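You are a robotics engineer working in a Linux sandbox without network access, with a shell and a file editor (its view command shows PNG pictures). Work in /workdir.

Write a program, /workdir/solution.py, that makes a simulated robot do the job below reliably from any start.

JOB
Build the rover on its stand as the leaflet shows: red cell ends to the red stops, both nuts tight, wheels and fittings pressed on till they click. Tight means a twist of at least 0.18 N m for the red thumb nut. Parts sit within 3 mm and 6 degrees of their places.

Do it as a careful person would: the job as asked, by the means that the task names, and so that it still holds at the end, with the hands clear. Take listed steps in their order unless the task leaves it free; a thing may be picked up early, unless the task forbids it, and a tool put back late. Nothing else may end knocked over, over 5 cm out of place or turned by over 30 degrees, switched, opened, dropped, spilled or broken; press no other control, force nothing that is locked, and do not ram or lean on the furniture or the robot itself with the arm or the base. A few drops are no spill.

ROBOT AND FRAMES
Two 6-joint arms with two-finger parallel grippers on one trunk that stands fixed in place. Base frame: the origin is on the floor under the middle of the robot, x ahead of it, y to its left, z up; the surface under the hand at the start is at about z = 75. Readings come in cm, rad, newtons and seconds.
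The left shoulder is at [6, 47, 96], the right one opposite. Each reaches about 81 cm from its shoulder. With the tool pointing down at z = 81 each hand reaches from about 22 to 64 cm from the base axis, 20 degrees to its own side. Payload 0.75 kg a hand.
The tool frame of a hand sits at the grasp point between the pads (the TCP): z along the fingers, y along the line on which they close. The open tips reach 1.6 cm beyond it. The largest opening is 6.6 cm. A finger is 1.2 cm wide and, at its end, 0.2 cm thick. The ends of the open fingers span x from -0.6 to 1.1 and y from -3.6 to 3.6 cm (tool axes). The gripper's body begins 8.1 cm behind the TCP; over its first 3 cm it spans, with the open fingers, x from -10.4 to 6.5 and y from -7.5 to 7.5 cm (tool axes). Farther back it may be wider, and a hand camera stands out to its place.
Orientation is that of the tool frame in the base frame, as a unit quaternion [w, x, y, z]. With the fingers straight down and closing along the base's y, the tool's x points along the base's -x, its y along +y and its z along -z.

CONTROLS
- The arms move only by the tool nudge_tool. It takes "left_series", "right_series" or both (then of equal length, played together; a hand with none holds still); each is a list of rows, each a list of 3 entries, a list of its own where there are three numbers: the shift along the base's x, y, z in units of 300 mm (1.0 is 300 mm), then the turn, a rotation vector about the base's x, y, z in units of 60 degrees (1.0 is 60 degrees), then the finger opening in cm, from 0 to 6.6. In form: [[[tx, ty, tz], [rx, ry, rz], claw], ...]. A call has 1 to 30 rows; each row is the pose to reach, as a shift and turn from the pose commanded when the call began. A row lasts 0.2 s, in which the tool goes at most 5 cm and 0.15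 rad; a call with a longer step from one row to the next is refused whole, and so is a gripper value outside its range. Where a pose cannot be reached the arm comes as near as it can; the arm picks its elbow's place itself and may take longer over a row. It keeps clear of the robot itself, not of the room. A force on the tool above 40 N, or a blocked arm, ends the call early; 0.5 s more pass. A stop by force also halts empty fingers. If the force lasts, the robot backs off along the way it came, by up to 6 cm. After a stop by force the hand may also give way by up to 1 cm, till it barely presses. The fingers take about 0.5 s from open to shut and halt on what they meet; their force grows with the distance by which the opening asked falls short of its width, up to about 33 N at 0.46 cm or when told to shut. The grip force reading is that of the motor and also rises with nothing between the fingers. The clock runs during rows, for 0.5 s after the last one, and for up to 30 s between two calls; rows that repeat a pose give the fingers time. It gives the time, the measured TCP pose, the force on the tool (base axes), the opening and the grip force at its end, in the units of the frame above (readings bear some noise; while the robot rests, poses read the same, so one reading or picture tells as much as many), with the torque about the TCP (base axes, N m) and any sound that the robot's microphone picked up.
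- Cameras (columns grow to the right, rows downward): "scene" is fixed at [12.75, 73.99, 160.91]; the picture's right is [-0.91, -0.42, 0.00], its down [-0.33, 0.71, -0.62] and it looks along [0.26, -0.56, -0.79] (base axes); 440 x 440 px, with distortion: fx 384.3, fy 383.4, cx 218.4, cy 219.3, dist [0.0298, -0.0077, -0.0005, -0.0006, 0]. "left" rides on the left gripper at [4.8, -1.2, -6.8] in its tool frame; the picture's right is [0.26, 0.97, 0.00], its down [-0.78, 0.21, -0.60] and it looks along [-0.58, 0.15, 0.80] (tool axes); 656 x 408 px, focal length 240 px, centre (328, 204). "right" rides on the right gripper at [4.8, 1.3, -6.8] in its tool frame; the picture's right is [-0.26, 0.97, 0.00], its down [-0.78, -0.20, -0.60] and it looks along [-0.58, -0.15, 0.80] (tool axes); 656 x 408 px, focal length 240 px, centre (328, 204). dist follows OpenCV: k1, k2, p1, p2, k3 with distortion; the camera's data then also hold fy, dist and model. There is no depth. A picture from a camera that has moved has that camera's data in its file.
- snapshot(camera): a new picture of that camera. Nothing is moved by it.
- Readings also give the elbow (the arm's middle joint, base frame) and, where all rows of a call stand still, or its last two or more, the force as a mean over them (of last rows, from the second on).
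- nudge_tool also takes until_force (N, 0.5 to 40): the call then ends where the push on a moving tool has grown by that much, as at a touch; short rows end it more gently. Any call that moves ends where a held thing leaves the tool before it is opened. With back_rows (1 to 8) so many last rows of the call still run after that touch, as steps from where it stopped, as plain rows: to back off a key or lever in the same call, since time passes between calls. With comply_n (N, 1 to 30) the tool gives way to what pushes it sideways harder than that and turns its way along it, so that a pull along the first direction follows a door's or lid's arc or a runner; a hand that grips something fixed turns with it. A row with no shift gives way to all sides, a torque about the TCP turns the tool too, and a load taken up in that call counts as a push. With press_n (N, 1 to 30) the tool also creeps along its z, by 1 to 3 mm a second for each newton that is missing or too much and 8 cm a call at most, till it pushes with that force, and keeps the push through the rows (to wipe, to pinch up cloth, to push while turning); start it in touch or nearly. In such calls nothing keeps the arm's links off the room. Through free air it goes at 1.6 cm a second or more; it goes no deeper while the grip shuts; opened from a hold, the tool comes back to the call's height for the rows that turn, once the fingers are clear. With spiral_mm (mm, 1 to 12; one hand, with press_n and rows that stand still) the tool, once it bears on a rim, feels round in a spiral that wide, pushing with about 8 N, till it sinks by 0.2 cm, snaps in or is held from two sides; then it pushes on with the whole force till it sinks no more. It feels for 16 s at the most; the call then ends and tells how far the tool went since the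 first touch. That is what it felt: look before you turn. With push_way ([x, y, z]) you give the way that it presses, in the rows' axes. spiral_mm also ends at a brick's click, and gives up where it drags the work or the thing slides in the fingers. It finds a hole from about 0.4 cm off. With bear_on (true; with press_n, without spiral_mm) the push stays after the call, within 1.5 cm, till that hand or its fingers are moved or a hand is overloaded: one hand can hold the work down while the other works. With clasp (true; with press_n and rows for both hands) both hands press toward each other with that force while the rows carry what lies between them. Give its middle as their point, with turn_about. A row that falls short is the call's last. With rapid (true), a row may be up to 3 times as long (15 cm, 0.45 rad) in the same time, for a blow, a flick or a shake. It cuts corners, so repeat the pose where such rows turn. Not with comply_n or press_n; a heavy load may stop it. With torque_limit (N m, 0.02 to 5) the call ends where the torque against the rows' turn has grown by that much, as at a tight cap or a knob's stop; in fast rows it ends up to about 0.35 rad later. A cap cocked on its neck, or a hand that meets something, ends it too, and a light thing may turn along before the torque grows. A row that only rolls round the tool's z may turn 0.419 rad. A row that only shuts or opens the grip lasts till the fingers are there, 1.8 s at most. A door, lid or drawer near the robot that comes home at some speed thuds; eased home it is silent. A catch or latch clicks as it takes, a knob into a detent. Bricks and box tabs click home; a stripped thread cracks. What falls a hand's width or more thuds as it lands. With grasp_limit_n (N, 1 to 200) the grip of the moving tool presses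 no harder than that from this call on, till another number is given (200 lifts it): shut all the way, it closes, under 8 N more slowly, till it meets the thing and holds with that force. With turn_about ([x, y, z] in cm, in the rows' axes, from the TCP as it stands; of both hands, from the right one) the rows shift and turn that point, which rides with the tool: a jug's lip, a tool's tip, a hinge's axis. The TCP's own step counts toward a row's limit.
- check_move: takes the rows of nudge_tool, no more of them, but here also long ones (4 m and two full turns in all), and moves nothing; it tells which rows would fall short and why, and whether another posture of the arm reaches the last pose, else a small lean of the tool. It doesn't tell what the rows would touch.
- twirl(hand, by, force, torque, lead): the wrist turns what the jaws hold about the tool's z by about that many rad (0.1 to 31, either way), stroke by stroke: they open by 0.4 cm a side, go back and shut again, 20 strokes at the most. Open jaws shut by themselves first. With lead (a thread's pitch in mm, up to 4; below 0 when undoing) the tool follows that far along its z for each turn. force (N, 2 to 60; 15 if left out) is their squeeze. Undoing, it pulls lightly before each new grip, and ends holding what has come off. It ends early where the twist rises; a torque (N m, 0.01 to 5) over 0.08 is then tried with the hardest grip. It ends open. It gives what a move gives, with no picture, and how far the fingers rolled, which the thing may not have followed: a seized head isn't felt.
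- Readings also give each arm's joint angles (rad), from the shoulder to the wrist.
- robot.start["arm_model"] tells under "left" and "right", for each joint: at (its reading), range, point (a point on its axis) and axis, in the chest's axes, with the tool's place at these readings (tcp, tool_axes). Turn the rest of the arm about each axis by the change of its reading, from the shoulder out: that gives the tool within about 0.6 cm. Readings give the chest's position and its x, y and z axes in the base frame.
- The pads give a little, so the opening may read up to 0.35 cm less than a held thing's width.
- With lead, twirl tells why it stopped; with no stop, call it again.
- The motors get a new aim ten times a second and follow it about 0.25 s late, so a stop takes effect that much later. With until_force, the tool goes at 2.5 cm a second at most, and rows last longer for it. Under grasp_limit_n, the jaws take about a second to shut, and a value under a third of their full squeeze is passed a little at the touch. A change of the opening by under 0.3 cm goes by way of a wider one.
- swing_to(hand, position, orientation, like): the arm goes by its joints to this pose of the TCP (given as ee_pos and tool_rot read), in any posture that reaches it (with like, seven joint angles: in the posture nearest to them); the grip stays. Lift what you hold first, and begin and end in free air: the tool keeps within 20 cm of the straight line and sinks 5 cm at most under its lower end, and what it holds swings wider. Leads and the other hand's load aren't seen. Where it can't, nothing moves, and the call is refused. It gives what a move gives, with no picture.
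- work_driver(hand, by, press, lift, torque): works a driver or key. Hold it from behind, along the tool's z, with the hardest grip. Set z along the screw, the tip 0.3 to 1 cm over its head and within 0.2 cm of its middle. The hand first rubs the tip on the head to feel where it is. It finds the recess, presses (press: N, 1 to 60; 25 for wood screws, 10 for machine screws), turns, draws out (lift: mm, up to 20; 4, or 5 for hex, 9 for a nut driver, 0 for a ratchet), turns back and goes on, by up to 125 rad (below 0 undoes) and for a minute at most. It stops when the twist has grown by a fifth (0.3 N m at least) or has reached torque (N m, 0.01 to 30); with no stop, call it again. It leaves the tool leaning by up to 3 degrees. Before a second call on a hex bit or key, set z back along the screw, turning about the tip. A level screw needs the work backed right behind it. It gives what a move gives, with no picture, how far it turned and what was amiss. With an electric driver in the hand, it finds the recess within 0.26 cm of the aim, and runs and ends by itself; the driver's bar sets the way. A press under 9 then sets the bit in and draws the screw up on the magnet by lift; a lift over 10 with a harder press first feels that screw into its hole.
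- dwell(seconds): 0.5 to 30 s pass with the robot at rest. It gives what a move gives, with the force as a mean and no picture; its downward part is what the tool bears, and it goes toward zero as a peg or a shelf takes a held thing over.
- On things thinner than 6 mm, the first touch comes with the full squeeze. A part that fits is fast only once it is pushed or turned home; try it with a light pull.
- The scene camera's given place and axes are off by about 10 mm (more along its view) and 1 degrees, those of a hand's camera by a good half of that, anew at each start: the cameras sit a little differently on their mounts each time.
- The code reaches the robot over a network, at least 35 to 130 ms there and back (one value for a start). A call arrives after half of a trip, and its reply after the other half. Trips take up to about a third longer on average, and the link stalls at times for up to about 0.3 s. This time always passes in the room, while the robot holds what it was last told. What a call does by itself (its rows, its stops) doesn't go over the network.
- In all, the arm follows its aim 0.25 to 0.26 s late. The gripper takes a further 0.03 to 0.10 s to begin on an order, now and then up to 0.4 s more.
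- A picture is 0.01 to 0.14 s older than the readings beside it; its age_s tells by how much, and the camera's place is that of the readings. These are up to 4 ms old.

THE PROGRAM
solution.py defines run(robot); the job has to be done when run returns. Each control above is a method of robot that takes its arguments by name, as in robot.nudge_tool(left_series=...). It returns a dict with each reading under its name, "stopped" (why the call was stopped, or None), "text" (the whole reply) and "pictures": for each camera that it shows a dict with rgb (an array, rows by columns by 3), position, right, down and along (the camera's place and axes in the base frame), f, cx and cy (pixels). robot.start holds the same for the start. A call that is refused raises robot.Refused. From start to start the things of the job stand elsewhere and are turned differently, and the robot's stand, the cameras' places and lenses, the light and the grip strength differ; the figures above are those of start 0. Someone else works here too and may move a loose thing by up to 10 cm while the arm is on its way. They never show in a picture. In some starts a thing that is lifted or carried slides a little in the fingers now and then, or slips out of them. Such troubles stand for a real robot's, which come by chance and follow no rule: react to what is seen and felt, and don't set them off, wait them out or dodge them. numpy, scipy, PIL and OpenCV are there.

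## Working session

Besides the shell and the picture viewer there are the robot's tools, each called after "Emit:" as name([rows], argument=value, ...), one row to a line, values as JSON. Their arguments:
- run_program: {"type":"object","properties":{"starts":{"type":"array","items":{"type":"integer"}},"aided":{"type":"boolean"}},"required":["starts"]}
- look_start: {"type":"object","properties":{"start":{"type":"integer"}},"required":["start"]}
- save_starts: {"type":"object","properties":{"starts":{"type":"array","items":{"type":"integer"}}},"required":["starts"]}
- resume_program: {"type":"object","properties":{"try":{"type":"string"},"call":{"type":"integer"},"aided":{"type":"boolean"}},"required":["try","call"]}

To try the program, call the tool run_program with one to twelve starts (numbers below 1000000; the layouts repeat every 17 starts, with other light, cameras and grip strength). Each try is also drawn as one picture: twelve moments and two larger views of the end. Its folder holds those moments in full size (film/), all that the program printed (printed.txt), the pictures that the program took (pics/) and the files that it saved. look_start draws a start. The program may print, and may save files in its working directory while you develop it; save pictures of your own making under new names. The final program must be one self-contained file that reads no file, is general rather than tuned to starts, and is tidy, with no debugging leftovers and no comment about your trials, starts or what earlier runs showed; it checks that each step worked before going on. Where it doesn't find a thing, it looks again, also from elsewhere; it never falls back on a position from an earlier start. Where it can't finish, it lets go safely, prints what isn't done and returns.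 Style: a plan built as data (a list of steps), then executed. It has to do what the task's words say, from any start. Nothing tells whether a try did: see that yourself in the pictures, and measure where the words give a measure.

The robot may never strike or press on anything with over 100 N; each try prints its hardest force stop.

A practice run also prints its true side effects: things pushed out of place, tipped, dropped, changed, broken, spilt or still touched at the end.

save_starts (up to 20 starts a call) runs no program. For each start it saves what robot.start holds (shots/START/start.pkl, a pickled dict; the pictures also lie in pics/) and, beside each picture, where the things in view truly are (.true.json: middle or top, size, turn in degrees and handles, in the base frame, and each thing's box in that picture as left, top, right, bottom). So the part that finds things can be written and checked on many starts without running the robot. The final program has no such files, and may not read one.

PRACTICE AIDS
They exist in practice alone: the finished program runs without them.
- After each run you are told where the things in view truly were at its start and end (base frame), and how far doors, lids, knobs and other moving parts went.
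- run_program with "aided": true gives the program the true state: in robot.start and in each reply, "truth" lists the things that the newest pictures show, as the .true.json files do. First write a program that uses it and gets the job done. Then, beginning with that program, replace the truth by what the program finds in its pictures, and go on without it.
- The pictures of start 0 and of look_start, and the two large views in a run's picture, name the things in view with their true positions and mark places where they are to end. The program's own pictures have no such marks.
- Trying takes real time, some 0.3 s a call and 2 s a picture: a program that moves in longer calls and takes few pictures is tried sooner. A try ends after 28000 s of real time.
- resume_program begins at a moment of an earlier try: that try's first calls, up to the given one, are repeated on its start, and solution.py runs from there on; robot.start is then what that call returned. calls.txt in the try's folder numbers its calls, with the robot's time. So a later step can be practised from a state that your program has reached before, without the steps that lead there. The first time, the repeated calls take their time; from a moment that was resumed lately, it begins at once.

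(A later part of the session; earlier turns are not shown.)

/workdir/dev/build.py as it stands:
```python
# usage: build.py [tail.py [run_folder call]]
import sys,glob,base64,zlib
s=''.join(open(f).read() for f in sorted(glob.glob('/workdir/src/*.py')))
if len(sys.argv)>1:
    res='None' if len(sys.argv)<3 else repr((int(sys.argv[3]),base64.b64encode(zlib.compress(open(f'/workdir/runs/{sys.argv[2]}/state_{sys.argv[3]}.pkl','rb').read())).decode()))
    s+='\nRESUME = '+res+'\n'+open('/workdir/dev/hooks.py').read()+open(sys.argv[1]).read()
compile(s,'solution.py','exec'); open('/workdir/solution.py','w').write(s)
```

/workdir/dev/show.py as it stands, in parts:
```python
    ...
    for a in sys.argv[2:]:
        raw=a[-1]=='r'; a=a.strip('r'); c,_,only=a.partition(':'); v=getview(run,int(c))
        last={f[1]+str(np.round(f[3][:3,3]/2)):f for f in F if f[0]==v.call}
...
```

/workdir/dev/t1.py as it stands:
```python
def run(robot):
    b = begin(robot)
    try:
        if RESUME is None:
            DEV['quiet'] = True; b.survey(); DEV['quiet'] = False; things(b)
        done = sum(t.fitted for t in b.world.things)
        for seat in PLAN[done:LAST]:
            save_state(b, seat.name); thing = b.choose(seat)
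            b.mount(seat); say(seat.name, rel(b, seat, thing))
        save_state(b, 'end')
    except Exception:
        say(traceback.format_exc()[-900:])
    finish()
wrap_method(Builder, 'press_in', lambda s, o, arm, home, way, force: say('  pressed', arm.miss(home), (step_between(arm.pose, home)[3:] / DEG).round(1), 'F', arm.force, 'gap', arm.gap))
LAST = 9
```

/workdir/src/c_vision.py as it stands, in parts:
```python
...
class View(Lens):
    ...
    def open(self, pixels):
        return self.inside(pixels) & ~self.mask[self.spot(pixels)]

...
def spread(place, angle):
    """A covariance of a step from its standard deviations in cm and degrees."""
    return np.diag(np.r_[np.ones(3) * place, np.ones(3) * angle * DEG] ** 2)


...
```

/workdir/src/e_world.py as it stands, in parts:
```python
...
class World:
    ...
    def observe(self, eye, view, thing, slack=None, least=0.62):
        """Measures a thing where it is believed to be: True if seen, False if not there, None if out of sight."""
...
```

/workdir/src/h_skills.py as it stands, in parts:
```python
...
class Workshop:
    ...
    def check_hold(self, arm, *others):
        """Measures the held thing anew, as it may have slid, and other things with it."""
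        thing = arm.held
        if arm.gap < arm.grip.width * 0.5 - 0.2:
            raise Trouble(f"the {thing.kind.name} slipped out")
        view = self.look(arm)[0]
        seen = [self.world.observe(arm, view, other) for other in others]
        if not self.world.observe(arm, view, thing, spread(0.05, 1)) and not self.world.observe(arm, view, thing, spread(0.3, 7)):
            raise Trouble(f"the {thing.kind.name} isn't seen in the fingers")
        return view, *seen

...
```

```bash
cd /workdir && cat src/c_vision.py; cat dev/tools.py
```

```text
# ---------------------------------------------------------------- seeing

class Lens:
    """A pinhole camera at some pose."""

    def __init__(self, camera, f=240.0, middle=(328, 328), shape=(656, 656)):
        self.camera, self.f, self.middle = camera, f, np.array(middle) - 0.5
        self.height, self.width = shape
        self.blockers = []

    def project(self, points):
        camera = self.camera.astype(points.dtype)
        local = (points - camera[:3, 3]) @ camera[:3, :3]
        return local[..., :2] * (self.f / np.maximum(local[..., 2:], 0.3)) + self.middle.astype(points.dtype)

    def rays(self, pixels):
        flat = (np.asarray(pixels, float) - self.middle) / self.f
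        return unit(np.concatenate([flat, np.ones_like(flat[..., :1])], -1)) @ self.camera[:3, :3].T

    def inside(self, pixels, margin=2):
        u, v = pixels[..., 0], pixels[..., 1]
        return (u >= margin) & (v >= margin) & (u < self.width - margin) & (v < self.height - margin)


class View(Lens):
    """One picture of a hand camera, with how well each pixel suits each material."""

    def __init__(self, picture, camera, gain=(1, 1, 1)):
        super().__init__(camera, float(picture["f"]), (picture["cx"], picture["cy"]), picture["rgb"].shape[:2])
        self.rgb = picture["rgb"] * np.float32(gain)
        self.soft = cv2.GaussianBlur(self.rgb, (0, 0), 0.7)
        hue, saturation, value = cv2.split(cv2.cvtColor(self.soft, cv2.COLOR_RGB2HSV))
        saturation = saturation * value / (value + 12)
        suits = [ramp(saturation, 0.6 * least, 1.1 * least)
                 * ramp(np.abs((hue - middle + 180) % 360 - 180), 1.5 * spread, 0.7 * spread)
                 for middle, spread, least in HUES.values()]
        grey = ramp(saturation, 0.45, 0.25)
        suits += [ramp(value, 105, 50), ramp(value, 150, 100), grey * ramp(value, 45, 95),
                  *[(0.3 + 0.7 * ramp(saturation, 0.65, 0.45)) * (0.3 + 0.7 * ramp(value, 25, 55))] * 2, np.ones_like(value), np.ones_like(value)]
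        self.suits, self.mask = np.array(suits, np.float32), np.zeros(value.shape, bool)

    def spot(self, pixels):
        at = (pixels + 0.5).astype(np.int32)
        return at[..., 1].clip(0, self.height - 1), at[..., 0].clip(0, self.width - 1)

    def suit(self, materials, pixels):
        return self.suits[(materials, *self.spot(pixels))]

    def block(self, solids):
        """Notes the hand's own parts, which hide some of the picture."""
        self.blockers = solids
        coarse = np.stack(np.meshgrid(np.arange(2, self.width, 4), np.arange(2, self.height, 4)), -1)
        mask = cast(solids, self.camera[:3, 3], self.rays(coarse.reshape(-1, 2)))[1] >= 0
        mask = cv2.dilate(mask.reshape(coarse.shape[:2]).astype(np.uint8), np.ones((3, 3), np.uint8))
        self.mask = cv2.resize(mask, (self.width, self.height), interpolation=cv2.INTER_NEAREST) > 0

    def cover(self, solids):
        """A mask of the pixels that some solids take up."""
        mask = np.zeros(self.mask.shape, np.uint8)
        for solid in solids:
            if ((solid.corners - self.camera[:3, 3]) @ self.camera[:3, 2]).min() > 1:
                cv2.fillConvexPoly(mask, cv2.convexHull(np.int32(self.project(solid.corners).round())), 1)
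        return mask > 0

    def open(self, pixels):
        return self.inside(pixels) & ~self.mask[self.spot(pixels)]

    def colours(self, pixels):
        pixels = pixels.astype(np.float32)
        return cv2.remap(self.rgb, pixels[..., 0], pixels[..., 1], cv2.INTER_LINEAR, borderMode=cv2.BORDER_REPLICATE)

    def edges(self):
        """For a narrow and a wide tolerance and eight directions, how clear an edge runs near each pixel."""
        dx, dy = (cv2.Sobel(self.soft, -1, *order) / 8 for order in ((1, 0), (0, 1)))
        xx, yy, xy = (dx * dx).sum(2), (dy * dy).sum(2), (dx * dy).sum(2)
        along = np.arctan2(2 * xy, xx - yy) / 2 + PI / 2
        contrast = (xx + yy) / (3.5 + 0.05 * cv2.erode(self.soft.max(2), np.ones((3, 3)))) ** 2
        strength = contrast / (1 + contrast) * ramp((xx + yy) / cv2.dilate(xx + yy + 1, np.ones((3, 3))), 0.4, 0.8)
        narrow, wide, disc = [], [], cv2.getStructuringElement(cv2.MORPH_ELLIPSE, (5, 5))
        for k in range(8):
            fitting = (strength * ramp(np.abs(wrap(2 * along - k * PI / 4)), 1.15, 0.55)).astype(np.float32)
            narrow.append(cv2.blur(cv2.dilate(fitting, disc), (3, 3)))
            wide.append(cv2.blur(cv2.dilate(narrow[-1], disc), (5, 5)))
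        maps = np.array([narrow, wide])
        return maps - 0.6 * maps.min(1, keepdims=True)


class Outline:
    """Points on those edges of some solids that a view should show, and what lies on their two sides."""

    def __init__(self, view, solids, others=(), spacing=4.0, most=500):
        eye = view.camera[:3, 3]
        lines = [s.outlines(eye) for s in solids] + [h.outlines(eye, True) for s in solids for h in s.holes]
        owners = list(range(len(solids))) + [i for i, s in enumerate(solids) for _ in s.holes]
        owner = np.repeat(owners, [len(a) for a in lines])
        lines = np.concatenate(lines)
        ends = view.project(lines)
        lengths = np.minimum(np.linalg.norm(ends[:, 1] - ends[:, 0], axis=1), 500)
        total = np.cumsum(lengths)
        marks = np.arange(1, total[-1], max(np.clip(total[-1] / 120, 1.5, spacing), total[-1] / (3 * most)))
        line = np.searchsorted(total, marks)
        share = ((total[line] - marks) / lengths[line])[:, None]
        points = lines[line, 0] * share + lines[line, 1] * (1 - share)
        pixels = view.project(points)
        keep = view.inside(pixels, 3) & ((points - eye) @ view.camera[:3, 2] > 1)
        points, pixels, line = points[keep], pixels[keep], line[keep]
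        tangent = unit(lines[line, 1] - lines[line, 0])
        along = unit(view.project(points + 0.01 * tangent) - pixels)
        normal = along[:, ::-1] * [1, -1]
        scene = list(solids) + list(others) + view.blockers
        rays = view.rays(np.concatenate([pixels - 1.2 * normal, pixels + 1.2 * normal, pixels]))
        depth, index, facing = (a.reshape(3, len(points), *a.shape[1:]) for a in cast(scene, eye, rays))
        distance = np.linalg.norm(points - eye, axis=1)
        slack = 0.1 + 0.025 * distance
        material = np.array([CODE[s.material] for s in scene] + [OPEN])[index[:2]]
        front = depth[:2] < distance + slack
        shown = (depth[2] > distance - 0.05) & (depth[:2] > distance - slack).all(0)
        shown &= (front & (index[:2] >= 0) & (index[:2] < len(solids))).any(0)
        unlike = material[0] != material[1]
        crease = ((facing[0] * facing[1]).sum(1) < 0.8) | (front[0] != front[1])
        dark = np.isin(material, (CODE["black"], CODE["slate"])).all(0)
        keep = shown & (unlike | crease) & ~dark & (material != CODE["faint"]).all(0)
        if len(scene) > len(solids):
            fringe = view.rays(np.concatenate([pixels - 3.5 * normal, pixels + 3.5 * normal]))
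            keep &= (cast(scene[len(solids):], eye, fringe)[0].reshape(2, -1) > distance - 2 * slack).all(0)
        self.view, self.count = view, int(keep.sum())
        self.points, self.pixels, self.normal = points[keep], pixels[keep], normal[keep]
        self.tangent, self.share, self.line, self.owner = tangent[keep], share, line[keep], owner[line[keep]]
        self.material = material[:, keep]
        self.weight = np.where(unlike[keep], 1.0, 0.4)

    def slopes(self, origin):
        """How many pixels each point moves across its edge for a small step of the body about origin."""
        axes, eye = self.view.camera[:3, :3], self.view.camera[:3, 3]
        local = (self.points - eye) @ axes
        across = (self.normal * local[:, :2]).sum(1) / local[:, 2]
        gradient = (np.c_[self.normal, -across] * (self.view.f / local[:, 2:])) @ axes.T
        return np.c_[gradient, np.cross(self.points - origin, gradient)]

    def evidence(self, reach):
        """Strength (0 to 1) and exact offset of the picture's edges at each whole pixel across the outline."""
        offsets = np.arange(-reach - 2, reach + 3)
        spots = self.pixels[:, None] + offsets[:, None] * self.normal[:, None]
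        along = (self.normal[:, ::-1] * [1, -1])[:, None]
        rows = [self.view.colours(spots + k * along) for k in (-1.2, 0, 1.2)]
        colours = sum(rows) / 3
        change = np.linalg.norm(colours[:, 2:] - colours[:, :-2], axis=2) / 2
        sideways = np.linalg.norm(rows[2] - rows[0], axis=2)[:, 2:-2] / 2.4
        before, here, after = change[:, :-2], change[:, 1:-1], change[:, 2:]
        peak = (here >= before) & (here > after)
        exact = offsets[2:-2] + peak * 0.5 * (before - after) / np.minimum(before - 2 * here + after, -1e-3)
        light = np.minimum(colours[:, :-4].max(2), colours[:, 4:].max(2))
        contrast = (here / (3.5 + 0.05 * light)) ** 2
        strength = peak * contrast / (1 + contrast) * ramp(sideways / (here + 1e-3), 0.9, 0.4)
        first, second = (self.view.suit(material[:, None], spots) for material in self.material)
        polarity = first[:, :-4] - first[:, 4:] + second[:, 4:] - second[:, :-4]
        needed = (DISTINCT[self.material].max(0) * (self.material[0] != self.material[1]))[:, None]
        strength *= (0.2 + 0.8 * first[:, :-4]) * (0.2 + 0.8 * second[:, 4:]) * (1 - needed * ramp(polarity, 0.35, 0))
        return strength * self.view.inside(spots[:, 2:-2], 1), exact


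class Fit:
    """A pose found in pictures: score is the share of the outline that was seen where it should be."""

    def __init__(self, where, score=0.0, count=0, information=None):
        self.pose, self.score, self.count = where, score, count
        self.information = np.zeros((6, 6)) if information is None else information


def spread(place, angle):
    """A covariance of a step from its standard deviations in cm and degrees."""
    return np.diag(np.r_[np.ones(3) * place, np.ones(3) * angle * DEG] ** 2)


def match(strength, exact, predicted, width):
    """Soft choice of an edge for each outline point: its weight and its offset."""
    chance = strength * np.exp(-0.5 * ((exact - predicted[:, None]) / width) ** 2)
    total = chance.sum(1)
    return total / (total + 0.12), (chance * exact).sum(1) / (total + 1e-9), chance.max(1)


def agreement(matched, weight, normal):
    """The share of an outline that is matched, with extra weight on the direction in which it is least so."""
    angles = np.arange(6) * PI / 6
    facing = weight[:, None] * (normal @ np.array([np.cos(angles), np.sin(angles)])) ** 6
    mean = matched @ weight / weight.sum()
    return 0.65 * mean + 0.35 * ((matched @ facing + mean) / (facing.sum(0) + 2)).min()


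def fit(views, solids, guess, covariance, others=(), rounds=3, tries=1500, riders=()):
    """Fits a body's edges to the pictures, from a guess of known covariance; others and riders may hide them."""
    random = np.random.default_rng(0)
    prior, where, result = np.linalg.inv(covariance), guess, Fit(guess)
    root = np.linalg.cholesky(covariance)
    for number in range(rounds):
        body = placed(solids, where)
        outlines = [o for o in (Outline(view, body, [*others, *placed(riders, where)]) for view in views) if o.count > 3]
        if sum(o.count for o in outlines) < 12:
            return Fit(guess)
        slopes = np.concatenate([o.slopes(where[:3, 3]) for o in outlines])
        weight, normal = np.concatenate([o.weight for o in outlines]), np.concatenate([o.normal for o in outlines])
        doubt = np.sqrt(((slopes @ root) ** 2).sum(1).mean())
        reach = int(np.clip(2.5 * doubt * 0.45 ** number, 4, 26))
        strength, exact = (np.concatenate(a) for a in zip(*(o.evidence(reach) for o in outlines)))
        so_far = step_between(guess, where)
        trust = min(1.0, 60 / weight.sum())
        starts, widths = [np.zeros(6)], (2.0, 1.4, 1.0, 0.8, 0.7, 0.7)
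        if reach > 4 and tries:
            draws = random.normal(size=(tries, 6)) * random.choice([0.5, 1, 1.3], (tries, 1)) @ root.T * 0.45 ** number
            width = max(1.5, reach / 8)
            table = cv2.GaussianBlur(np.pad(strength, ((0, 0), (8, 8))), (17, 1), width) * width * 2.5
            table = np.minimum(table, 1) * weight[:, None]
            some = random.permutation(len(weight))[:150]
            column = np.rint(draws @ slopes[some].T).astype(int).clip(-reach - 8, reach + 8) + reach + 8
            starts += list(draws[np.argsort(-table[some, column].sum(1))[:6 if number == 0 else 2]])
            widths = (1.5 * width, 1.5 * width, width) + widths
        best = None
        for step in starts:
            for width in widths:
                sure, offset, _ = match(strength, exact, slopes @ step, width)
                weighted = slopes * (sure * weight * trust / (0.5 * width) ** 2)[:, None]
                information = weighted.T @ slopes
                step = np.linalg.solve(information + prior, weighted.T @ offset - prior @ so_far)
            score = agreement(match(strength, exact, slopes @ step, 1.0)[2], weight, normal)
            merit = score - 0.004 * (step + so_far) @ prior @ (step + so_far)
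            if best is None or merit > best[0]:
                best = merit, score, step, information
        where = moved(where, best[2])
        result = Fit(where, best[1], len(weight), best[3])
        if number and np.abs(slopes @ best[2]).max() < 0.7:
            break
    return result


def exposure(view, kind, where, others=()):
    """Pixels and materials of some points that are in sight on a thing, and what share of it that is."""
    some = kind.sample
    points, materials = carry(where, kind.points[some]), kind.materials[some]
    eye = view.camera[:3, 3]
    facing = ((kind.normals[some] @ where[:3, :3].T) * unit(eye - points)).sum(1) > 0.2
    points, materials = points[facing], materials[facing]
    pixels, rays, distance = view.project(points), unit(points - eye), np.linalg.norm(points - eye, axis=1)
    outer = (cast(placed(kind.solids, where), eye, rays)[0] > distance - 0.05) & (materials != CODE["faint"])
    seen = outer & view.inside(pixels) & (rays @ view.camera[:3, 2] > 0.3)
    seen &= cast(list(others) + view.blockers, eye, rays)[0] > distance - 0.05
    return pixels[seen], materials[seen], seen.sum() / max(outer.sum(), 1)


def filling(view, kind, where, others=()):
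    """How well the picture's colours suit a thing at some pose, and what share of it is in sight."""
    pixels, materials, share = exposure(view, kind, where, others)
    suits = view.suit(materials, pixels)
    shares = [(suits[materials == m].mean(), np.sqrt((materials == m).sum())) for m in np.unique(materials)]
    fill = np.exp(sum(np.log(0.1 + 0.9 * a) * b for a, b in shares) / sum(b for _, b in shares)) if shares else 0.5
    return fill, share


@functools.cache
def template(kind, rest, bearing, slant):
    """Forty edge points, their directions, and forty coloured points of a resting thing seen from some side."""
    body, lying = placed(kind.solids, kind.rests[rest]), kind.rests[rest]
    camera = pose(carry(lying, kind.middle)) @ rot_z(bearing * PI / 12) @ rot_y((slant + 0.5) * PI / 12) @ shift(z=30) @ DOWN
    random, eye = np.random.default_rng(0), camera[:3, 3]
    outline = Outline(Lens(camera), body, spacing=1.5)
    weight = outline.weight * np.where((outline.material == OPEN).any(0), 2, 1)
    edge = random.permutation(np.searchsorted(np.cumsum(weight), (np.arange(40) + 0.5) / 40 * weight.sum()))
    some = random.permutation(len(kind.points))[:900]
    points, materials = carry(lying, kind.points[some]), kind.materials[some]
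    facing = -(unit(points - eye) * (kind.normals[some] @ lying[:3, :3].T)).sum(1)
    seen = (cast(body, eye, unit(points - eye))[0] > np.linalg.norm(points - eye, axis=1) - 0.03) & (facing > 0.25)
    weight = seen * facing / np.sqrt(np.bincount(materials, seen)[materials] + 1)
    spot = random.choice(len(points), 40, p=weight / weight.sum())
    return np.float32([outline.points[edge], outline.tangent[edge], points[spot]]), materials[spot]


def scan(view, kind, rest, wanted, taken, most):
    """Poses at which a picture suggests a thing lying in a given way; wanted places only, and not on taken pixels."""
    lying, eye = kind.rests[rest], view.camera[:3, 3]
    middle, pitch = carry(lying, kind.middle), np.clip(kind.size / 9, 0.35, 0.9)
    cells = np.stack(np.meshgrid(np.arange(*AREA[0], pitch), np.arange(*AREA[1], pitch),
                                 TABLE + kind.raised + middle[2]), -1).reshape(-1, 3)
    cells = cells[view.inside(view.project(cells)) & (np.linalg.norm(cells - eye, axis=1) < 50)
                  & ((cells - eye) @ view.camera[:3, 2] > 3)]
    nearby = cv2.dilate(view.suits[kind.key] * ~view.mask, np.ones((15, 15)))
    busy = cv2.blur(view.edges[0].max(0) * ~view.mask, (41, 41))
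    spots = view.spot(view.project(cells))
    cells = cells[(nearby[spots] > 0.5) & (busy[spots] > (0.08 if kind.size < 5 else 0)) & ~taken[spots] & wanted(cells)]
    if not len(cells):
        return []
    yaws = np.zeros(1) if kind.round and abs(lying[2, 2]) > 0.99 else np.arange(0, 2 * PI, PI / (18 if kind.size > 4.5 else 12))
    cell, yaw = (a.ravel() for a in np.meshgrid(np.arange(len(cells)), yaws))
    back = eye - cells
    slant = np.minimum(np.arccos(unit(back)[:, 2]) // (PI / 12), 5).astype(int)[cell]
    bearing = np.rint((np.arctan2(back[:, 1], back[:, 0])[cell] - yaw) / (PI / 12)).astype(int) % 24
    sides, side = np.unique(slant * 24 + bearing, return_inverse=True)
    shapes, materials = (np.array(a) for a in zip(*(template(kind, rest, k % 24, k // 24) for k in sides.tolist())))
    shapes = shapes - np.float32([middle, 0 * middle, middle])[:, None]
    for count, kept in ((10, 6000), (40, 1500)):
        own = shapes[side, :, :count]
        c, s = np.float32([np.cos(yaw), np.sin(yaw)])[..., None, None]
        own = np.stack([c * own[..., 0] - s * own[..., 1], s * own[..., 0] + c * own[..., 1], own[..., 2]], -1)
        centres = np.float32(cells[cell, None])
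        pixels, colour = view.project(centres + own[:, 0]), view.project(centres + own[:, 2])
        run = view.project(centres + own[:, 0] + 0.1 * own[:, 1]) - pixels
        way = np.rint(np.arctan2(run[..., 1], run[..., 0]) / (PI / 8)).astype(int) % 8
        score = np.where(view.open(pixels), view.edges[(int(kind.size > 5), way, *view.spot(pixels))], 0.4).mean(1)
        suits = np.where(taken[view.spot(colour)], 0.3, view.suit(materials[side, :count], colour))
        score *= np.where(view.open(colour), suits, 0.6).mean(1)
        best = np.argsort(-score)[:kept]
        cell, yaw, side, score = cell[best], yaw[best], side[best], score[best]
    found = []
    while len(found) < most and score.max() > 0.25:
        i = score.argmax()
        found.append(pose(cells[cell[i]]) @ rot_z(yaw[i]) @ pose(-middle) @ lying)
        score[(np.linalg.norm(cells[cell] - cells[cell[i]], axis=1) < 0.5 * kind.size)
              & (np.abs(wrap(2 * (yaw - yaw[i]))) < 1.2)] = 0
    return found
import sys,glob,pickle,json,os,time
for _f in sorted(glob.glob('/workdir/src/*.py')): exec(compile(open(_f).read(),_f,'exec'),globals())
np.set_printoptions(precision=2,suppress=True,linewidth=170)
def campose(p): return pose(p['position'],Rotation.from_matrix(np.array([p['right'],p['down'],p['along']]).T).as_matrix())
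def draw(view,solids,others=(),scale=2,crop=None,text='',raw=False,ev=True):
    im=np.clip(view.rgb,0,255).astype(np.uint8)[:,:,::-1]
    o=Outline(view,solids,others,spacing=3,most=1500)
    if crop is None:
        if o.count: lo=o.pixels.min(0)-14; hi=o.pixels.max(0)+14
        else: lo,hi=np.array([0,0]),np.array([656,408])
        crop=[int(max(0,lo[0])),int(max(0,lo[1])),int(min(656,hi[0])),int(min(408,hi[1]))]
    if scale>50: scale=min(scale/(crop[2]-crop[0]),0.75*scale/(crop[3]-crop[1]))
    im=cv2.resize(im[crop[1]:crop[3],crop[0]:crop[2]],None,fx=scale,fy=scale,interpolation=cv2.INTER_CUBIC)
    if not raw and o.count:
        s,e=o.evidence(3); good=match(s,e,np.zeros(o.count),1.)[2]
        for p,g in zip(o.pixels,good):
            q=((p-crop[:2]+0.5)*scale-0.5)*16
            cv2.circle(im,(int(q[0]),int(q[1])),14,(0,255,0) if g>0.3 else (255,0,255),-1,cv2.LINE_AA,4)
    im=im[::-1,::-1].copy(); cv2.putText(im,text,(3,14),0,0.5,(0,255,255),1)
    return im
def montage(ims,cols,out='/workdir/v.png'):
    rows=[]
    for i in range(0,len(ims),cols):
        r=ims[i:i+cols]; h=max(a.shape[0] for a in r)
        rows.append(np.hstack([cv2.copyMakeBorder(a,0,h-a.shape[0]+2,0,2,0) for a in r]))
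    w=max(r.shape[1] for r in rows)
    cv2.imwrite(out,np.vstack([cv2.copyMakeBorder(r,0,0,0,w-r.shape[1],0) for r in rows]))
def ortho(view,where,xs,ys,z,ppc=40,grid=True):
    X,Y=np.meshgrid(np.arange(xs[0],xs[1],1/ppc),np.arange(ys[1],ys[0],-1/ppc))
    px=view.project(carry(where,np.stack([X,Y,np.full_like(X,z)],-1))).astype(np.float32)
    im=np.clip(cv2.remap(view.rgb,px[...,0],px[...,1],cv2.INTER_CUBIC),0,255).astype(np.uint8)[:,:,::-1].copy()
    if grid:
        for x in range(int(np.ceil(xs[0])),int(xs[1])+1):
            for y in range(int(np.ceil(ys[0])),int(ys[1])+1):
                cv2.circle(im,(int(round((x-xs[0])*ppc)),int(round((ys[1]-y)*ppc))),2 if x==0 or y==0 else 1,(0,255,0),-1)
            cv2.putText(im,str(x),(int((x-xs[0])*ppc)-5,10),0,0.35,(0,255,255),1)
        for y in range(int(np.ceil(ys[0])),int(ys[1])+1): cv2.putText(im,str(y),(0,int((ys[1]-y)*ppc)+4),0,0.35,(0,255,255),1)
    return im
def q2T(p,q): return pose(p,Rotation.from_quat([q[1],q[2],q[3],q[0]]).as_matrix())
def refine_dims(build,dims,obs,free=None,rounds=5,sig=0.15,reach=4,verbose=True,fixprior=None):
    """obs: list of dicts(view,pose,cov,[arg],[others],[group]); dims refined together with one pose per group."""
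    names=list(free or dims); d0=dict(dims); dims=dict(dims)
    for it in range(rounds):
        n=len(names); groups={}
        for i,o in enumerate(obs): groups.setdefault(o.get('group',i),[]).append(o)
        H=np.diag([1/(sig[k] if isinstance(sig,dict) else sig)**2 for k in names]); b=H@np.array([d0[k]-dims[k] for k in names]); cache={}; store=[]; sc=[]
        for g in groups.values():
            A=np.zeros((n+6,n+6)); r=np.zeros(n+6)
            for o in g:
                key=o.get('arg')
                if key not in cache:
                    mk=(lambda d:build(d,key)) if key is not None else build
                    base=mk(dims); flat=lambda S:np.concatenate([s.corners for s in S]+[h.corners for s in S for h in s.holes])
                    c0=flat(base); cache[key]=(base,np.stack([(flat(mk({**dims,k:dims[k]+1e-3}))-c0)/1e-3 for k in names],-1) if names else np.zeros((len(c0),3,0)))
                base,D=cache[key]; body=placed(base,o['pose']); v=o['view']
                ol=Outline(v,body,o.get('others',()),most=900)
                if ol.count<8: continue
                eye=v.camera[:3,3]; idx=[]; off=0
                for s,cut in [(s,False) for s in body]+[(h,True) for s in body for h in s.holes]:
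                    f=s.planes[:,:3]@eye+s.planes[:,3]>0; a_,b_=f[s.edges[:,2]],f[s.edges[:,3]]
                    keep=s.sharp if cut else (s.sharp&(a_|b_))|(a_!=b_)
                    idx.append(s.edges[keep,:2]+off); off+=len(s.corners)
                idx=np.concatenate(idx)[ol.line]; C=np.concatenate([s.corners for s in body]+[h.corners for s in body for h in s.holes])
                t=(np.linalg.norm(ol.points-C[idx[:,0]],axis=1)/np.linalg.norm(C[idx[:,1]]-C[idx[:,0]],axis=1))[:,None,None]
                dP=D[idx[:,0]]*(1-t)+D[idx[:,1]]*t
                J=ol.slopes(o['pose'][:3,3]); Jd=np.einsum('ni,nik->nk',J[:,:3]@o['pose'][:3,:3],dP)
                s_,e_=ol.evidence(reach+3); wd=max(0.8,reach*0.6*0.65**it)
                sure,offs,bst=match(s_,e_,np.zeros(ol.count),wd); sc.append(match(s_,e_,np.zeros(ol.count),1.)[2]@ol.weight/ol.weight.sum())
                JJ=np.c_[Jd,J]; W=sure*ol.weight*0.3/0.5**2
                A+=(JJ*W[:,None]).T@JJ; r+=JJ.T@(W*offs)
            P=np.linalg.inv(g[0]['cov']); g[0].setdefault('pose0',g[0]['pose'])
            A[n:,n:]+=P; r[n:]-=P@step_between(g[0]['pose0'],g[0]['pose'])
            K=np.linalg.inv(A[n:,n:]); H+=A[:n,:n]-A[:n,n:]@K@A[n:,:n]; b+=r[:n]-A[:n,n:]@K@r[n:]; store.append((g,K,A[n:,:n],r[n:]))
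        x=np.linalg.solve(H,b) if n else np.zeros(0)
        for k,v in zip(names,x): dims[k]=dims[k]+v
        for g,K,B,r in store:
            new=moved(g[0]['pose'],K@(r-B@x))
            for o in g: o['pose']=new
    if verbose and n:
        sd=np.sqrt(np.diag(np.linalg.inv(H)))
        print('score %.2f'%np.mean(sc),' '.join('%s=%.3f%s'%(k,dims[k],'' if s<0.02 else '(%.2f)'%s) for k,s in zip(names,sd)))
    return dims
def loadstart(s): return pickle.load(open(f'/workdir/shots/{s}/start.pkl','rb'))
```

Emit:
run_program(starts=[2])

```text
start 2: the program ran to its end; ended at 109 s after 69 calls; force stops 0; side effects: rover motor2 is still touched; picture: runs/014_start2/film.png
truly, at the start (base frame, cm): build stand middle [47.5, 20.0, 76.8], turned -90.0 degrees; orange chassis middle [47.4, 56.3, 77.4], turned -90.0 degrees; blue deck middle [50.6, 37.6, 77.7], turned -158.0 degrees; gear motor middle [48.1, -0.7, 76.6], turned -172.0 degrees; gear motor middle [48.1, -9.9, 76.6], turned -172.0 degrees; gear motor middle [42.7, -0.7, 76.6], turned -172.0 degrees; gear motor middle [42.7, -9.9, 76.6], turned -172.0 degrees; teal cell middle [48.1, -18.9, 76.3], turned -160.0 degrees; teal cell middle [42.7, -18.9, 76.3], turned -160.0 degrees; rover wheel middle [55.1, 0.8, 78.4], turned -103.0 degrees; rover wheel middle [55.1, -5.9, 78.4], turned -103.0 degrees; rover wheel middle [55.1, -12.6, 78.4], turned -103.0 degrees; rover wheel middle [55.1, -19.3, 78.4], turned -103.0 degrees; red thumb nut middle [28.1, 31.3, 75.8], turned -119.0 degrees; red thumb nut middle [34.9, 13.8, 75.8], turned 72.0 degrees; white bumper middle [32.1, 53.9, 76.7], turned -105.0 degrees
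truly, at the end (base frame, cm): build stand middle [47.5, 20.0, 76.8], turned -90.0 degrees; orange chassis middle [46.4, 20.0, 79.8], turned -90.0 degrees; blue deck middle [50.6, 37.6, 77.7], turned -158.0 degrees; gear motor middle [48.2, -0.7, 76.6], turned 161.0 degrees; gear motor middle [48.1, -9.9, 76.6], turned 161.0 degrees; gear motor middle [41.2, 16.4, 81.7], turned -177.0 degrees; gear motor middle [42.7, -9.9, 76.6], turned 161.0 degrees; teal cell middle [48.1, -18.9, 76.3], turned 173.0 degrees; teal cell middle [42.7, -18.9, 76.3], turned 173.0 degrees; rover wheel middle [55.2, 0.7, 78.4], turned -107.0 degrees; rover wheel middle [55.2, -6.0, 78.4], turned -107.0 degrees; rover wheel middle [55.2, -12.7, 78.4], turned -107.0 degrees; rover wheel middle [55.1, -19.4, 78.4], turned -107.0 degrees; red thumb nut middle [28.1, 31.3, 75.8], turned -119.0 degrees; red thumb nut middle [34.9, 13.8, 75.8], turned 72.0 degrees; white bumper middle [32.1, 53.9, 76.7], turned -105.0 degrees
```

```bash
cd /workdir && cut -c1-220 runs/014_start2/log.txt
```

```text
[22 53s] things stand 4.5 [47.4 20.3 76.8]; chassis 4.0 [47.  56.6 77.5]; deck 4.1 [50.4 37.9 77.8]; bumper 2.1 [31.7 54.1 76.7]; board 2.3 [34.9  7.1 76. ]; nut 3.3 [27.9 31.4 75.8]; nut 4.7 [34.8 14.  75.7]; motor 3.8 
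[22 53s] STATE chassis
[22 53s] route chassis [46.96 56.6  77.47] left grip 0 lean 0 relay None
[24 57s]   see chassis True q1.15 sh0.75 n680 d [ 0.04  0.18 -0.07] [0.2 0.4 0. ]
[26 58s]   see chassis True q1.07 sh0.73 n616 d [-0.01 -0.01 -0.02] [ 0.1 -0.   0. ]
[27 60s]   settled [0.01 0.   0.  ] [-0.   0.2 -0.5] F [ 1.3 -0.1  0.5]
[28 61s]   settled [-0.08 -0.02 -0.01] [-0.  -0.1  0.6] F [0.4 0.8 0.9]
[29 62s]   jaws left (0,) gap 3.29
[33 72s]   see stand True q1.15 sh0.33 n48 d [-0.05  0.01 -0.08] [ 0.1  0.1 -0.1]
[33 72s]   see chassis True q0.96 sh0.42 n236 d [ 0.09 -0.1  -0.01] [0.2 0.  0.4]
[35 74s]   see chassis True q0.96 sh0.43 n238 d [ 0.01 -0.01 -0.01] [0.1 0.3 0. ]
[37 76s]   see chassis True q0.93 sh0.43 n228 d [ 0.  0. -0.] [-0.  0. -0.]
[43 81s]   settled [-0.03 -0.01  0.02] [-0.2 -0.   0. ] F [-3.1  1.9 -1.8]
[44 81s]   see chassis True q0.93 sh0.43 n230 d [0. 0. 0.] [-0.   0.1  0. ]
[44 81s]   settled [-0.03 -0.01  0.02] [-0.1 -0.   0.1] F [-3.1  1.9 -1.8]
[45 84s]   pressed [ 0.08  0.   -0.08] [0.2 0.1 0.5] F [-0.5  0.6 13. ] gap 3.29
[47 85s]   jaws left (3.9,) gap 3.87
[49 87s]   see chassis True q1.06 sh0.68 n595 d [-0.12  0.18 -0.  ] [ 0.2 -0.1 -0.6]
[49 87s] chassis off seat [0.13 0.05 0.18] [ 0.5  0.6 -0.2]
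[49 87s] STATE front left motor
[49 87s] route motor [42.76 -0.54 76.44] left grip 4 lean 21 relay None
[52 94s]   see motor True q1.13 sh1.00 n125 d [-0.21  0.1  -0.07] [0.7 0.9 0.2]
[54 95s]   see motor True q1.13 sh1.00 n137 d [-0.01 -0.02 -0.08] [-2.   0.4  0.6]
[55 96s]   settled [0.08 0.   0.03] [-0.1 -0.3  0. ] F [-2.1  4.8  1.6]
[57 98s]   settled [-0.06 -0.01  0.02] [-0.1  0.3  0.4] F [ 3.9 -5.  -1.1]
[58 100s]   jaws left (0,) gap 2.38
[61 104s]   see chassis True q1.13 sh0.61 n486 d [-0.01 -0.03 -0.05] [-0.1  0.6 -0.1]
[61 104s]   see motor True q0.70 sh1.00 n161 d [ 0.03 -0.01 -0.1 ] [ 0.9 -0.1 -0.2]
[63 105s]   see chassis True q1.02 sh0.56 n424 d [-0.01 -0.   -0.02] [ 0.   0.  -0.1]
[63 105s]   see motor True q0.66 sh1.00 n164 d [ 0.   -0.   -0.01] [ 0.2  0.  -0.1]
[68 109s]   settled [-0.    0.04 -0.04] [0.2 0.1 0.2] F [ 2.4 -2.1 -2.7]
[69 109s]   see chassis True q1.05 sh0.53 n376 d [ 0.02 -0.01  0.01] [-0.   0.1 -0.1]
[69 109s]   see motor False q0.57 sh1.00 n161 d [0. 0. 0.] [0. 0. 0.]
[69 109s]   see motor False q0.56 sh1.00 n161 d [0. 0. 0.] [0. 0. 0.]
[69 109s] Traceback (most recent call last):
  File "solution.py", line 1911, in run
    b.mount(seat); say(seat.name, rel(b, seat, thing))
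    ~~~~~~~^^^^^^
  File "solution.py", line 1824, in mount
    home, way = self.line_up(arm, seat)
                ~~~~~~~~~~~~^^^^^^^^^^^
  File "solution.py", line 1803, in line_up
    if not self.check_hold(arm, base)[1] and not hidden:
           ~~~~~~~~~~~~~~~^^^^^^^^^^^
  File "solution.py", line 1680, in check_hold
    raise Trouble(f"the {thing.kind.name} isn't seen in the fingers")
<run_path>.Trouble: the motor isn't seen in the fingers

[69 109s] END real 122s
```

View /workdir/runs/014_start2/film.png

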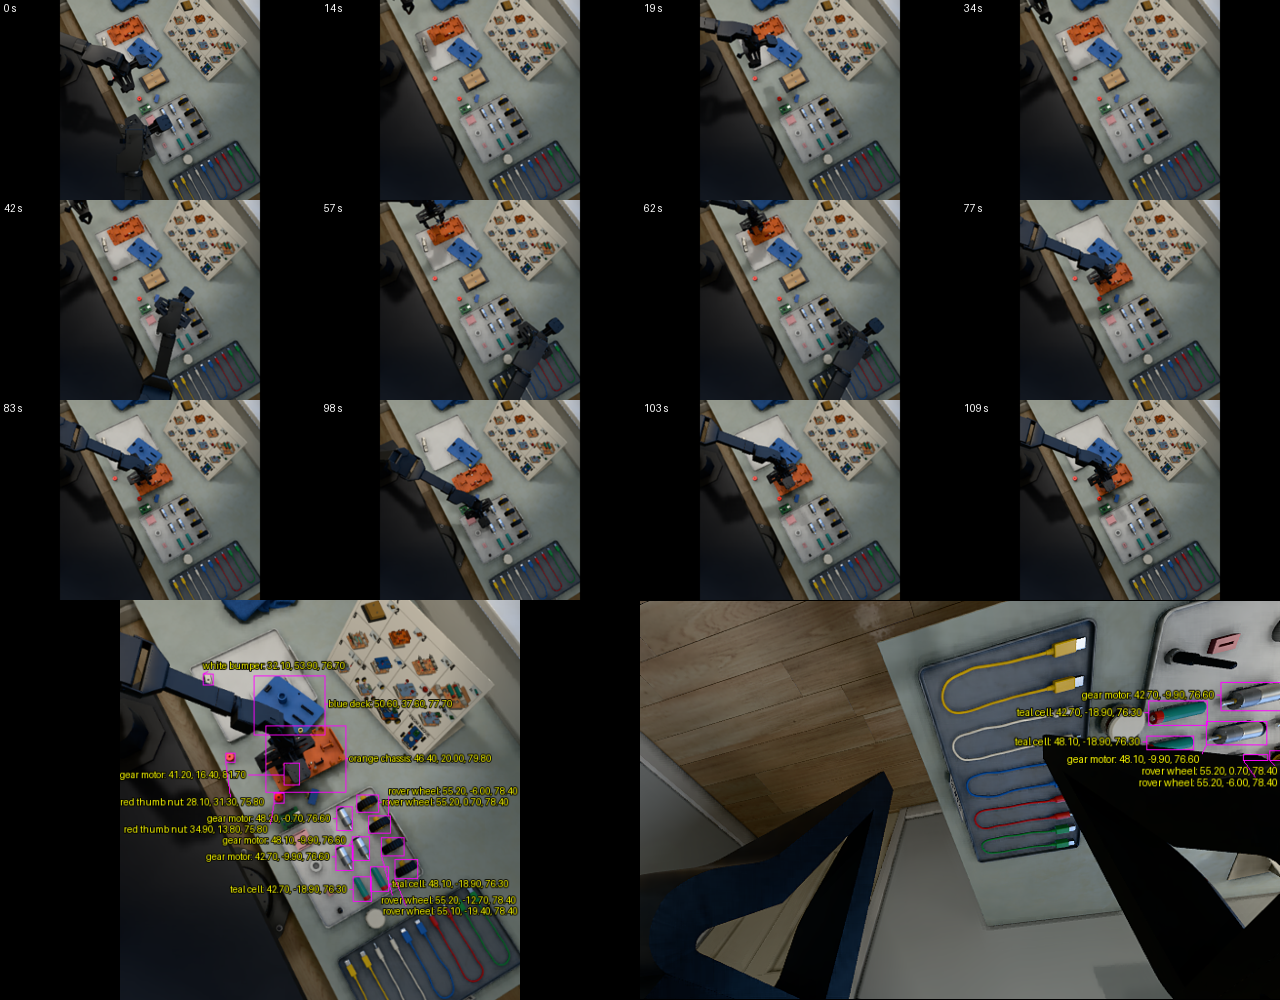

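```bash
cd /workdir && python dev/show.py 014_start2 61:motor 69:motor 69:motorr 69r
```

```text
(no output)
```

View /workdir/v.png

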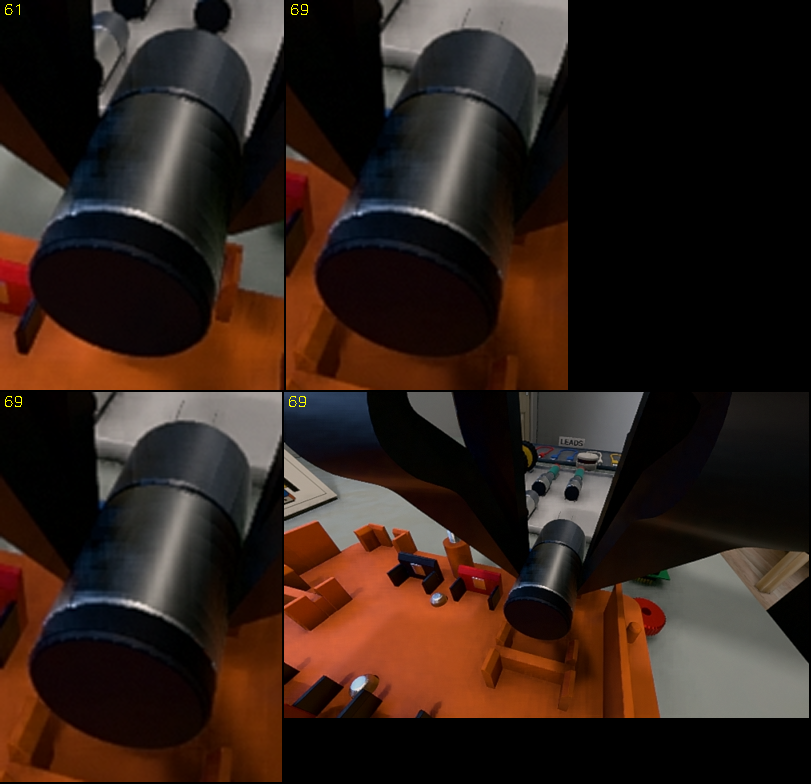

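```bash
cd /workdir && sed -i "s/raw=a\[-1\]=='r'; a=a.strip('r')/raw=a[-1]=='.'; a=a.strip('.')/" dev/show.py && python dev/show.py 014_start2 61:motor 69:motor 69:chassis 49:chassis
```

```text
(no output)
```

View /workdir/v.png

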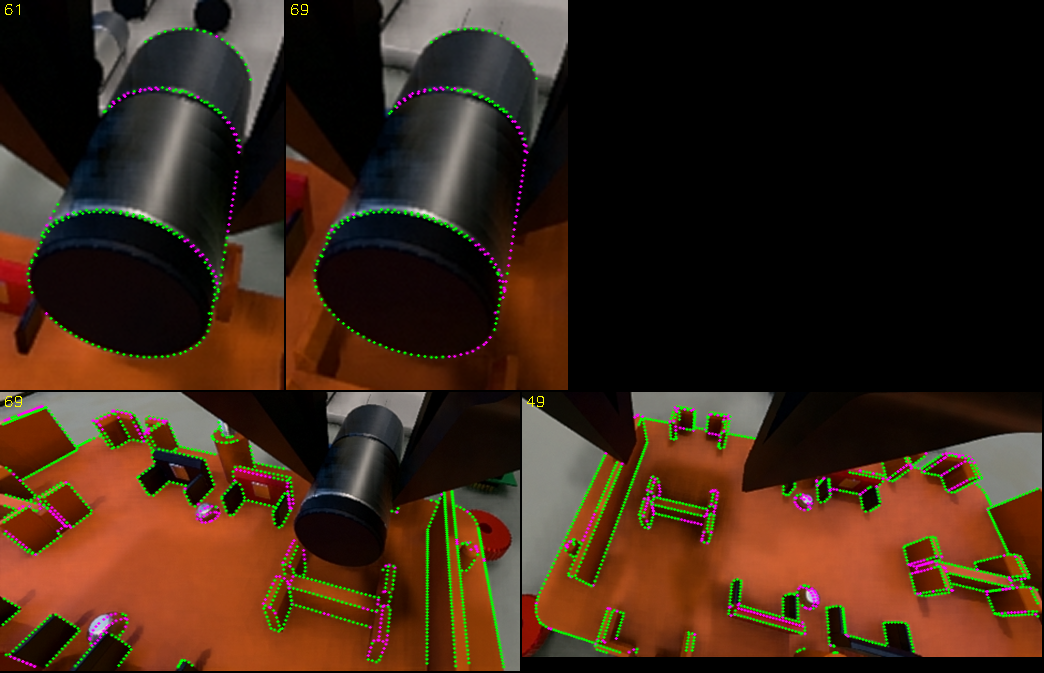

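```bash
cd /workdir && python - <<'E'
p='src/h_skills.py'; s=open(p).read()
s=s.replace("""        if not self.world.observe(arm, view, thing, spread(0.05, 1)) and not self.world.observe(arm, view, thing, spread(0.3, 7)):""","""        if not any(self.world.observe(arm, view, thing, spread(*slack), 0.42) for slack in ((0.05, 1), (0.3, 7))):""")
open(p,'w').write(s)
E
python dev/build.py dev/t1.py 014_start2 49; head -c 600 runs/014_start2/calls.txt; grep -n "^ *49\|^ *50" runs/014_start2/calls.txt | cut -c1-100
```

```text
1 3.4 s nudge_tool
2 6.2 s nudge_tool
3 6.3 s snapshot
4 14.3 s nudge_tool
5 14.4 s snapshot
6 19.5 s nudge_tool
7 19.6 s snapshot
8 23.6 s nudge_tool
9 23.7 s snapshot
10 27.8 s nudge_tool
11 27.9 s snapshot
12 33.6 s nudge_tool
13 38.4 s nudge_tool
14 38.5 s snapshot
15 41.5 s nudge_tool
16 41.6 s snapshot
17 45.2 s nudge_tool
18 45.3 s snapshot
19 48.8 s nudge_tool
20 48.9 s snapshot
21 52.8 s nudge_tool
22 52.9 s snapshot
23 56.9 s nudge_tool
24 57.0 s snapshot
25 58.5 s nudge_tool
26 58.6 s snapshot
27 59.8 s nudge_tool
28 61.0 s nudge_tool
29 62.0 s nudge_tool
30 63.3 s nudge_tool
31 66.49:49 86.8 s snapshot
50:50 92.0 s nudge_tool
```

Emit:
resume_program(try="014_start2", call=49)

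```text
start 2: the program ran to its end; ended at 395 s after 228 calls; force stops 0; side effects: rover deck is still touched; rover deck does not stay where it was left; picture: runs/015_start2/film.png
truly, at the start (base frame, cm): build stand middle [47.5, 20.0, 76.8], turned -90.0 degrees; orange chassis middle [47.4, 56.3, 77.4], turned -90.0 degrees; blue deck middle [50.6, 37.6, 77.7], turned -158.0 degrees; gear motor middle [48.1, -0.7, 76.6], turned -172.0 degrees; gear motor middle [48.1, -9.9, 76.6], turned -172.0 degrees; gear motor middle [42.7, -0.7, 76.6], turned -172.0 degrees; gear motor middle [42.7, -9.9, 76.6], turned -172.0 degrees; teal cell middle [48.1, -18.9, 76.3], turned -160.0 degrees; teal cell middle [42.7, -18.9, 76.3], turned -160.0 degrees; rover wheel middle [55.1, 0.8, 78.4], turned -103.0 degrees; rover wheel middle [55.1, -5.9, 78.4], turned -103.0 degrees; rover wheel middle [55.1, -12.6, 78.4], turned -103.0 degrees; rover wheel middle [55.1, -19.3, 78.4], turned -103.0 degrees; red thumb nut middle [28.1, 31.3, 75.8], turned -119.0 degrees; red thumb nut middle [34.9, 13.8, 75.8], turned 72.0 degrees; white bumper middle [32.1, 53.9, 76.7], turned -105.0 degrees
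truly, at the end (base frame, cm): orange chassis middle [45.3, 20.3, 80.3], turned -90.0 degrees; blue deck middle [47.0, 4.9, 87.1], turned -90.0 degrees; gear motor middle [40.0, 24.0, 79.6], turned -24.0 degrees; gear motor middle [52.4, 24.1, 81.0], turned 0.0 degrees; gear motor middle [40.2, 16.7, 79.2], turned -178.0 degrees; gear motor middle [52.4, 16.8, 81.1], turned 0.0 degrees; teal cell middle [48.3, 20.3, 80.1], turned 0.0 degrees; teal cell middle [44.4, 20.3, 79.5], turned 0.0 degrees; rover wheel middle [55.1, 0.7, 78.4], turned -16.0 degrees; rover wheel middle [55.0, -6.0, 78.4], turned -3.0 degrees; rover wheel middle [55.1, -12.7, 78.4], turned -179.0 degrees; rover wheel middle [55.1, -19.4, 78.4], turned -179.0 degrees; red thumb nut middle [28.1, 31.3, 75.8], turned -119.0 degrees; red thumb nut middle [34.8, 13.7, 75.8], turned 68.0 degrees; white bumper middle [35.6, 20.3, 78.6], turned -90.0 degrees; green rover board middle [35.0, 7.1, 76.1], turned -90.0 degrees
```

```bash
cd /workdir && grep -v "settled\|see .* True" runs/015_start2/log.txt | cut -c1-200
```

```text
[49 0s] STATE front left motor
[49 0s] route motor [42.76 -0.54 76.44] left grip 4 lean 21 relay None
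[57 98s]   jaws left (0,) gap 2.38
[68 110s]   pressed [-0.01 -0.    0.19] [0.2 0.1 0.1] F [ 4.2 -3.5 22.6] gap 2.37
[70 112s]   jaws left (3.34,) gap 3.42
[72 114s] front left motor off seat [-0.06  0.04 -0.11] [-1.2 -0.  -0.2]
[72 114s] STATE front right motor
[72 114s] route motor [48.18 -0.6  76.44] left grip 4 lean 21 relay None
[79 121s]   jaws left (0,) gap 2.37
[89 136s]   pressed [0.08 0.01 0.18] [0.6 0.2 0. ] F [-1.2 -0.8 25.4] gap 2.38
[91 138s]   jaws left (3.34,) gap 3.37
[93 140s] front right motor off seat [-0.03 -0.12  0.06] [13.8 -0.  -0.1]
[93 140s] STATE rear left motor
[93 140s] route motor [42.77 -9.75 76.43] left grip 8 lean 35 relay None
[101 152s]   jaws left (0,) gap 2.43
[109 163s]   pressed [ 0.05 -0.04  0.08] [-0.1 -0.1  0.3] F [ 5.4 -2.2 23.5] gap 2.43
[111 165s]   jaws left (3.34,) gap 3.36
[113 166s] rear left motor off seat [-0.07  0.01 -0.06] [-0.8  0.   0.4]
[113 166s] STATE rear right motor
[113 166s] route motor [48.11 -9.78 76.66] left grip 9 lean 36 relay None
[126 183s]   jaws left (0,) gap 2.38
[143 205s]   pressed [-0.06 -0.11  0.26] [0.2 0.2 0.2] F [ 3.  -2.8 27. ] gap 2.38
[145 207s]   jaws left (3.34,) gap 3.4
[147 208s] rear right motor off seat [-0.01 -0.11 -0.13] [0.9 0.  0.1]
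[147 208s] STATE front cell
[147 208s] route cell [ 42.87 -18.85  76.09] right grip 5 lean 13 relay [39.95 -2.21 76.3 ]
[160 224s]   jaws right (0,) gap 1.86
[167 237s]   jaws right (2.8,) gap 2.8
[168 238s] route cell [43.01 -0.36 76.27] left grip 1 lean 12 relay None
[178 257s]   jaws left (0,) gap 1.68
[194 278s]   pressed [-0.01  0.06  0.08] [-0.   0.3 -0.3] F [ 3.  -2.8 25.3] gap 1.71
[196 280s]   jaws left (2.8,) gap 2.82
[198 281s] front cell off seat [-0.02  0.04 -0.  ] [-0.1 -0.  -0.4]
[198 281s] STATE rear cell
[198 281s] route cell [ 48.09 -18.89  76.  ] right grip 0 lean 9 relay [46.02 -0.58 76.3 ]
[206 292s]   jaws right (0,) gap 1.68
[214 310s]   jaws right (2.8,) gap 2.79
[215 311s] route cell [42.79 -0.49 76.18] left grip 0 lean 15 relay None
[230 334s]   jaws left (0,) gap 1.72
[243 354s]   pressed [0.   0.02 0.03] [ 0.3  0.2 -0.2] F [ 3.7 -1.8 24.5] gap 1.73
[245 356s]   jaws left (2.8,) gap 2.83
[247 357s] rear cell off seat [-0.05  0.02  0.01] [-0.4 -0.  -0. ]
[247 357s] STATE bumper
[247 357s] route bumper [31.64 53.87 76.74] left grip 1 lean 0 relay None
[254 367s]   jaws left (0,) gap 3.08
[263 379s]    ! nudge_tool None ['heard: snap']
[263 379s]   pressed [ 1.1  -0.4   1.69] [-1.4 -2.1  0.8] F [ 1.3 -1.9  8.8] gap 3.08
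[265 380s]   jaws left (4.36,) gap 4.37
[267 382s] bumper off seat [ 1.03 -0.29 -1.17] [-0.5  7.8 -0.1]
[267 382s] STATE deck
[267 382s] route deck [50.23 37.72 77.75] left grip 0 lean 0 relay None
[274 390s]   jaws left (0,) gap 2.52
[277 395s] Traceback (most recent call last):
  File "solution.py", line 1911, in run
    b.mount(seat); say(seat.name, rel(b, seat, thing))
    ~~~~~~~^^^^^^
  File "solution.py", line 1824, in mount
    home, way = self.line_up(arm, seat)
                ~~~~~~~~~~~~^^^^^^^^^^^
  File "solution.py", line 1799, in line_up
    hidden = self.peek(arm, pose(-(seat.depth + 1.2) * way) @ tool, base)
  File "solution.py", line 1703, in peek
    raise Trouble(f"the {base.kind.name} isn't seen")
<run_path>.Trouble: the chassis isn't seen

[277 395s] END real 386s
```

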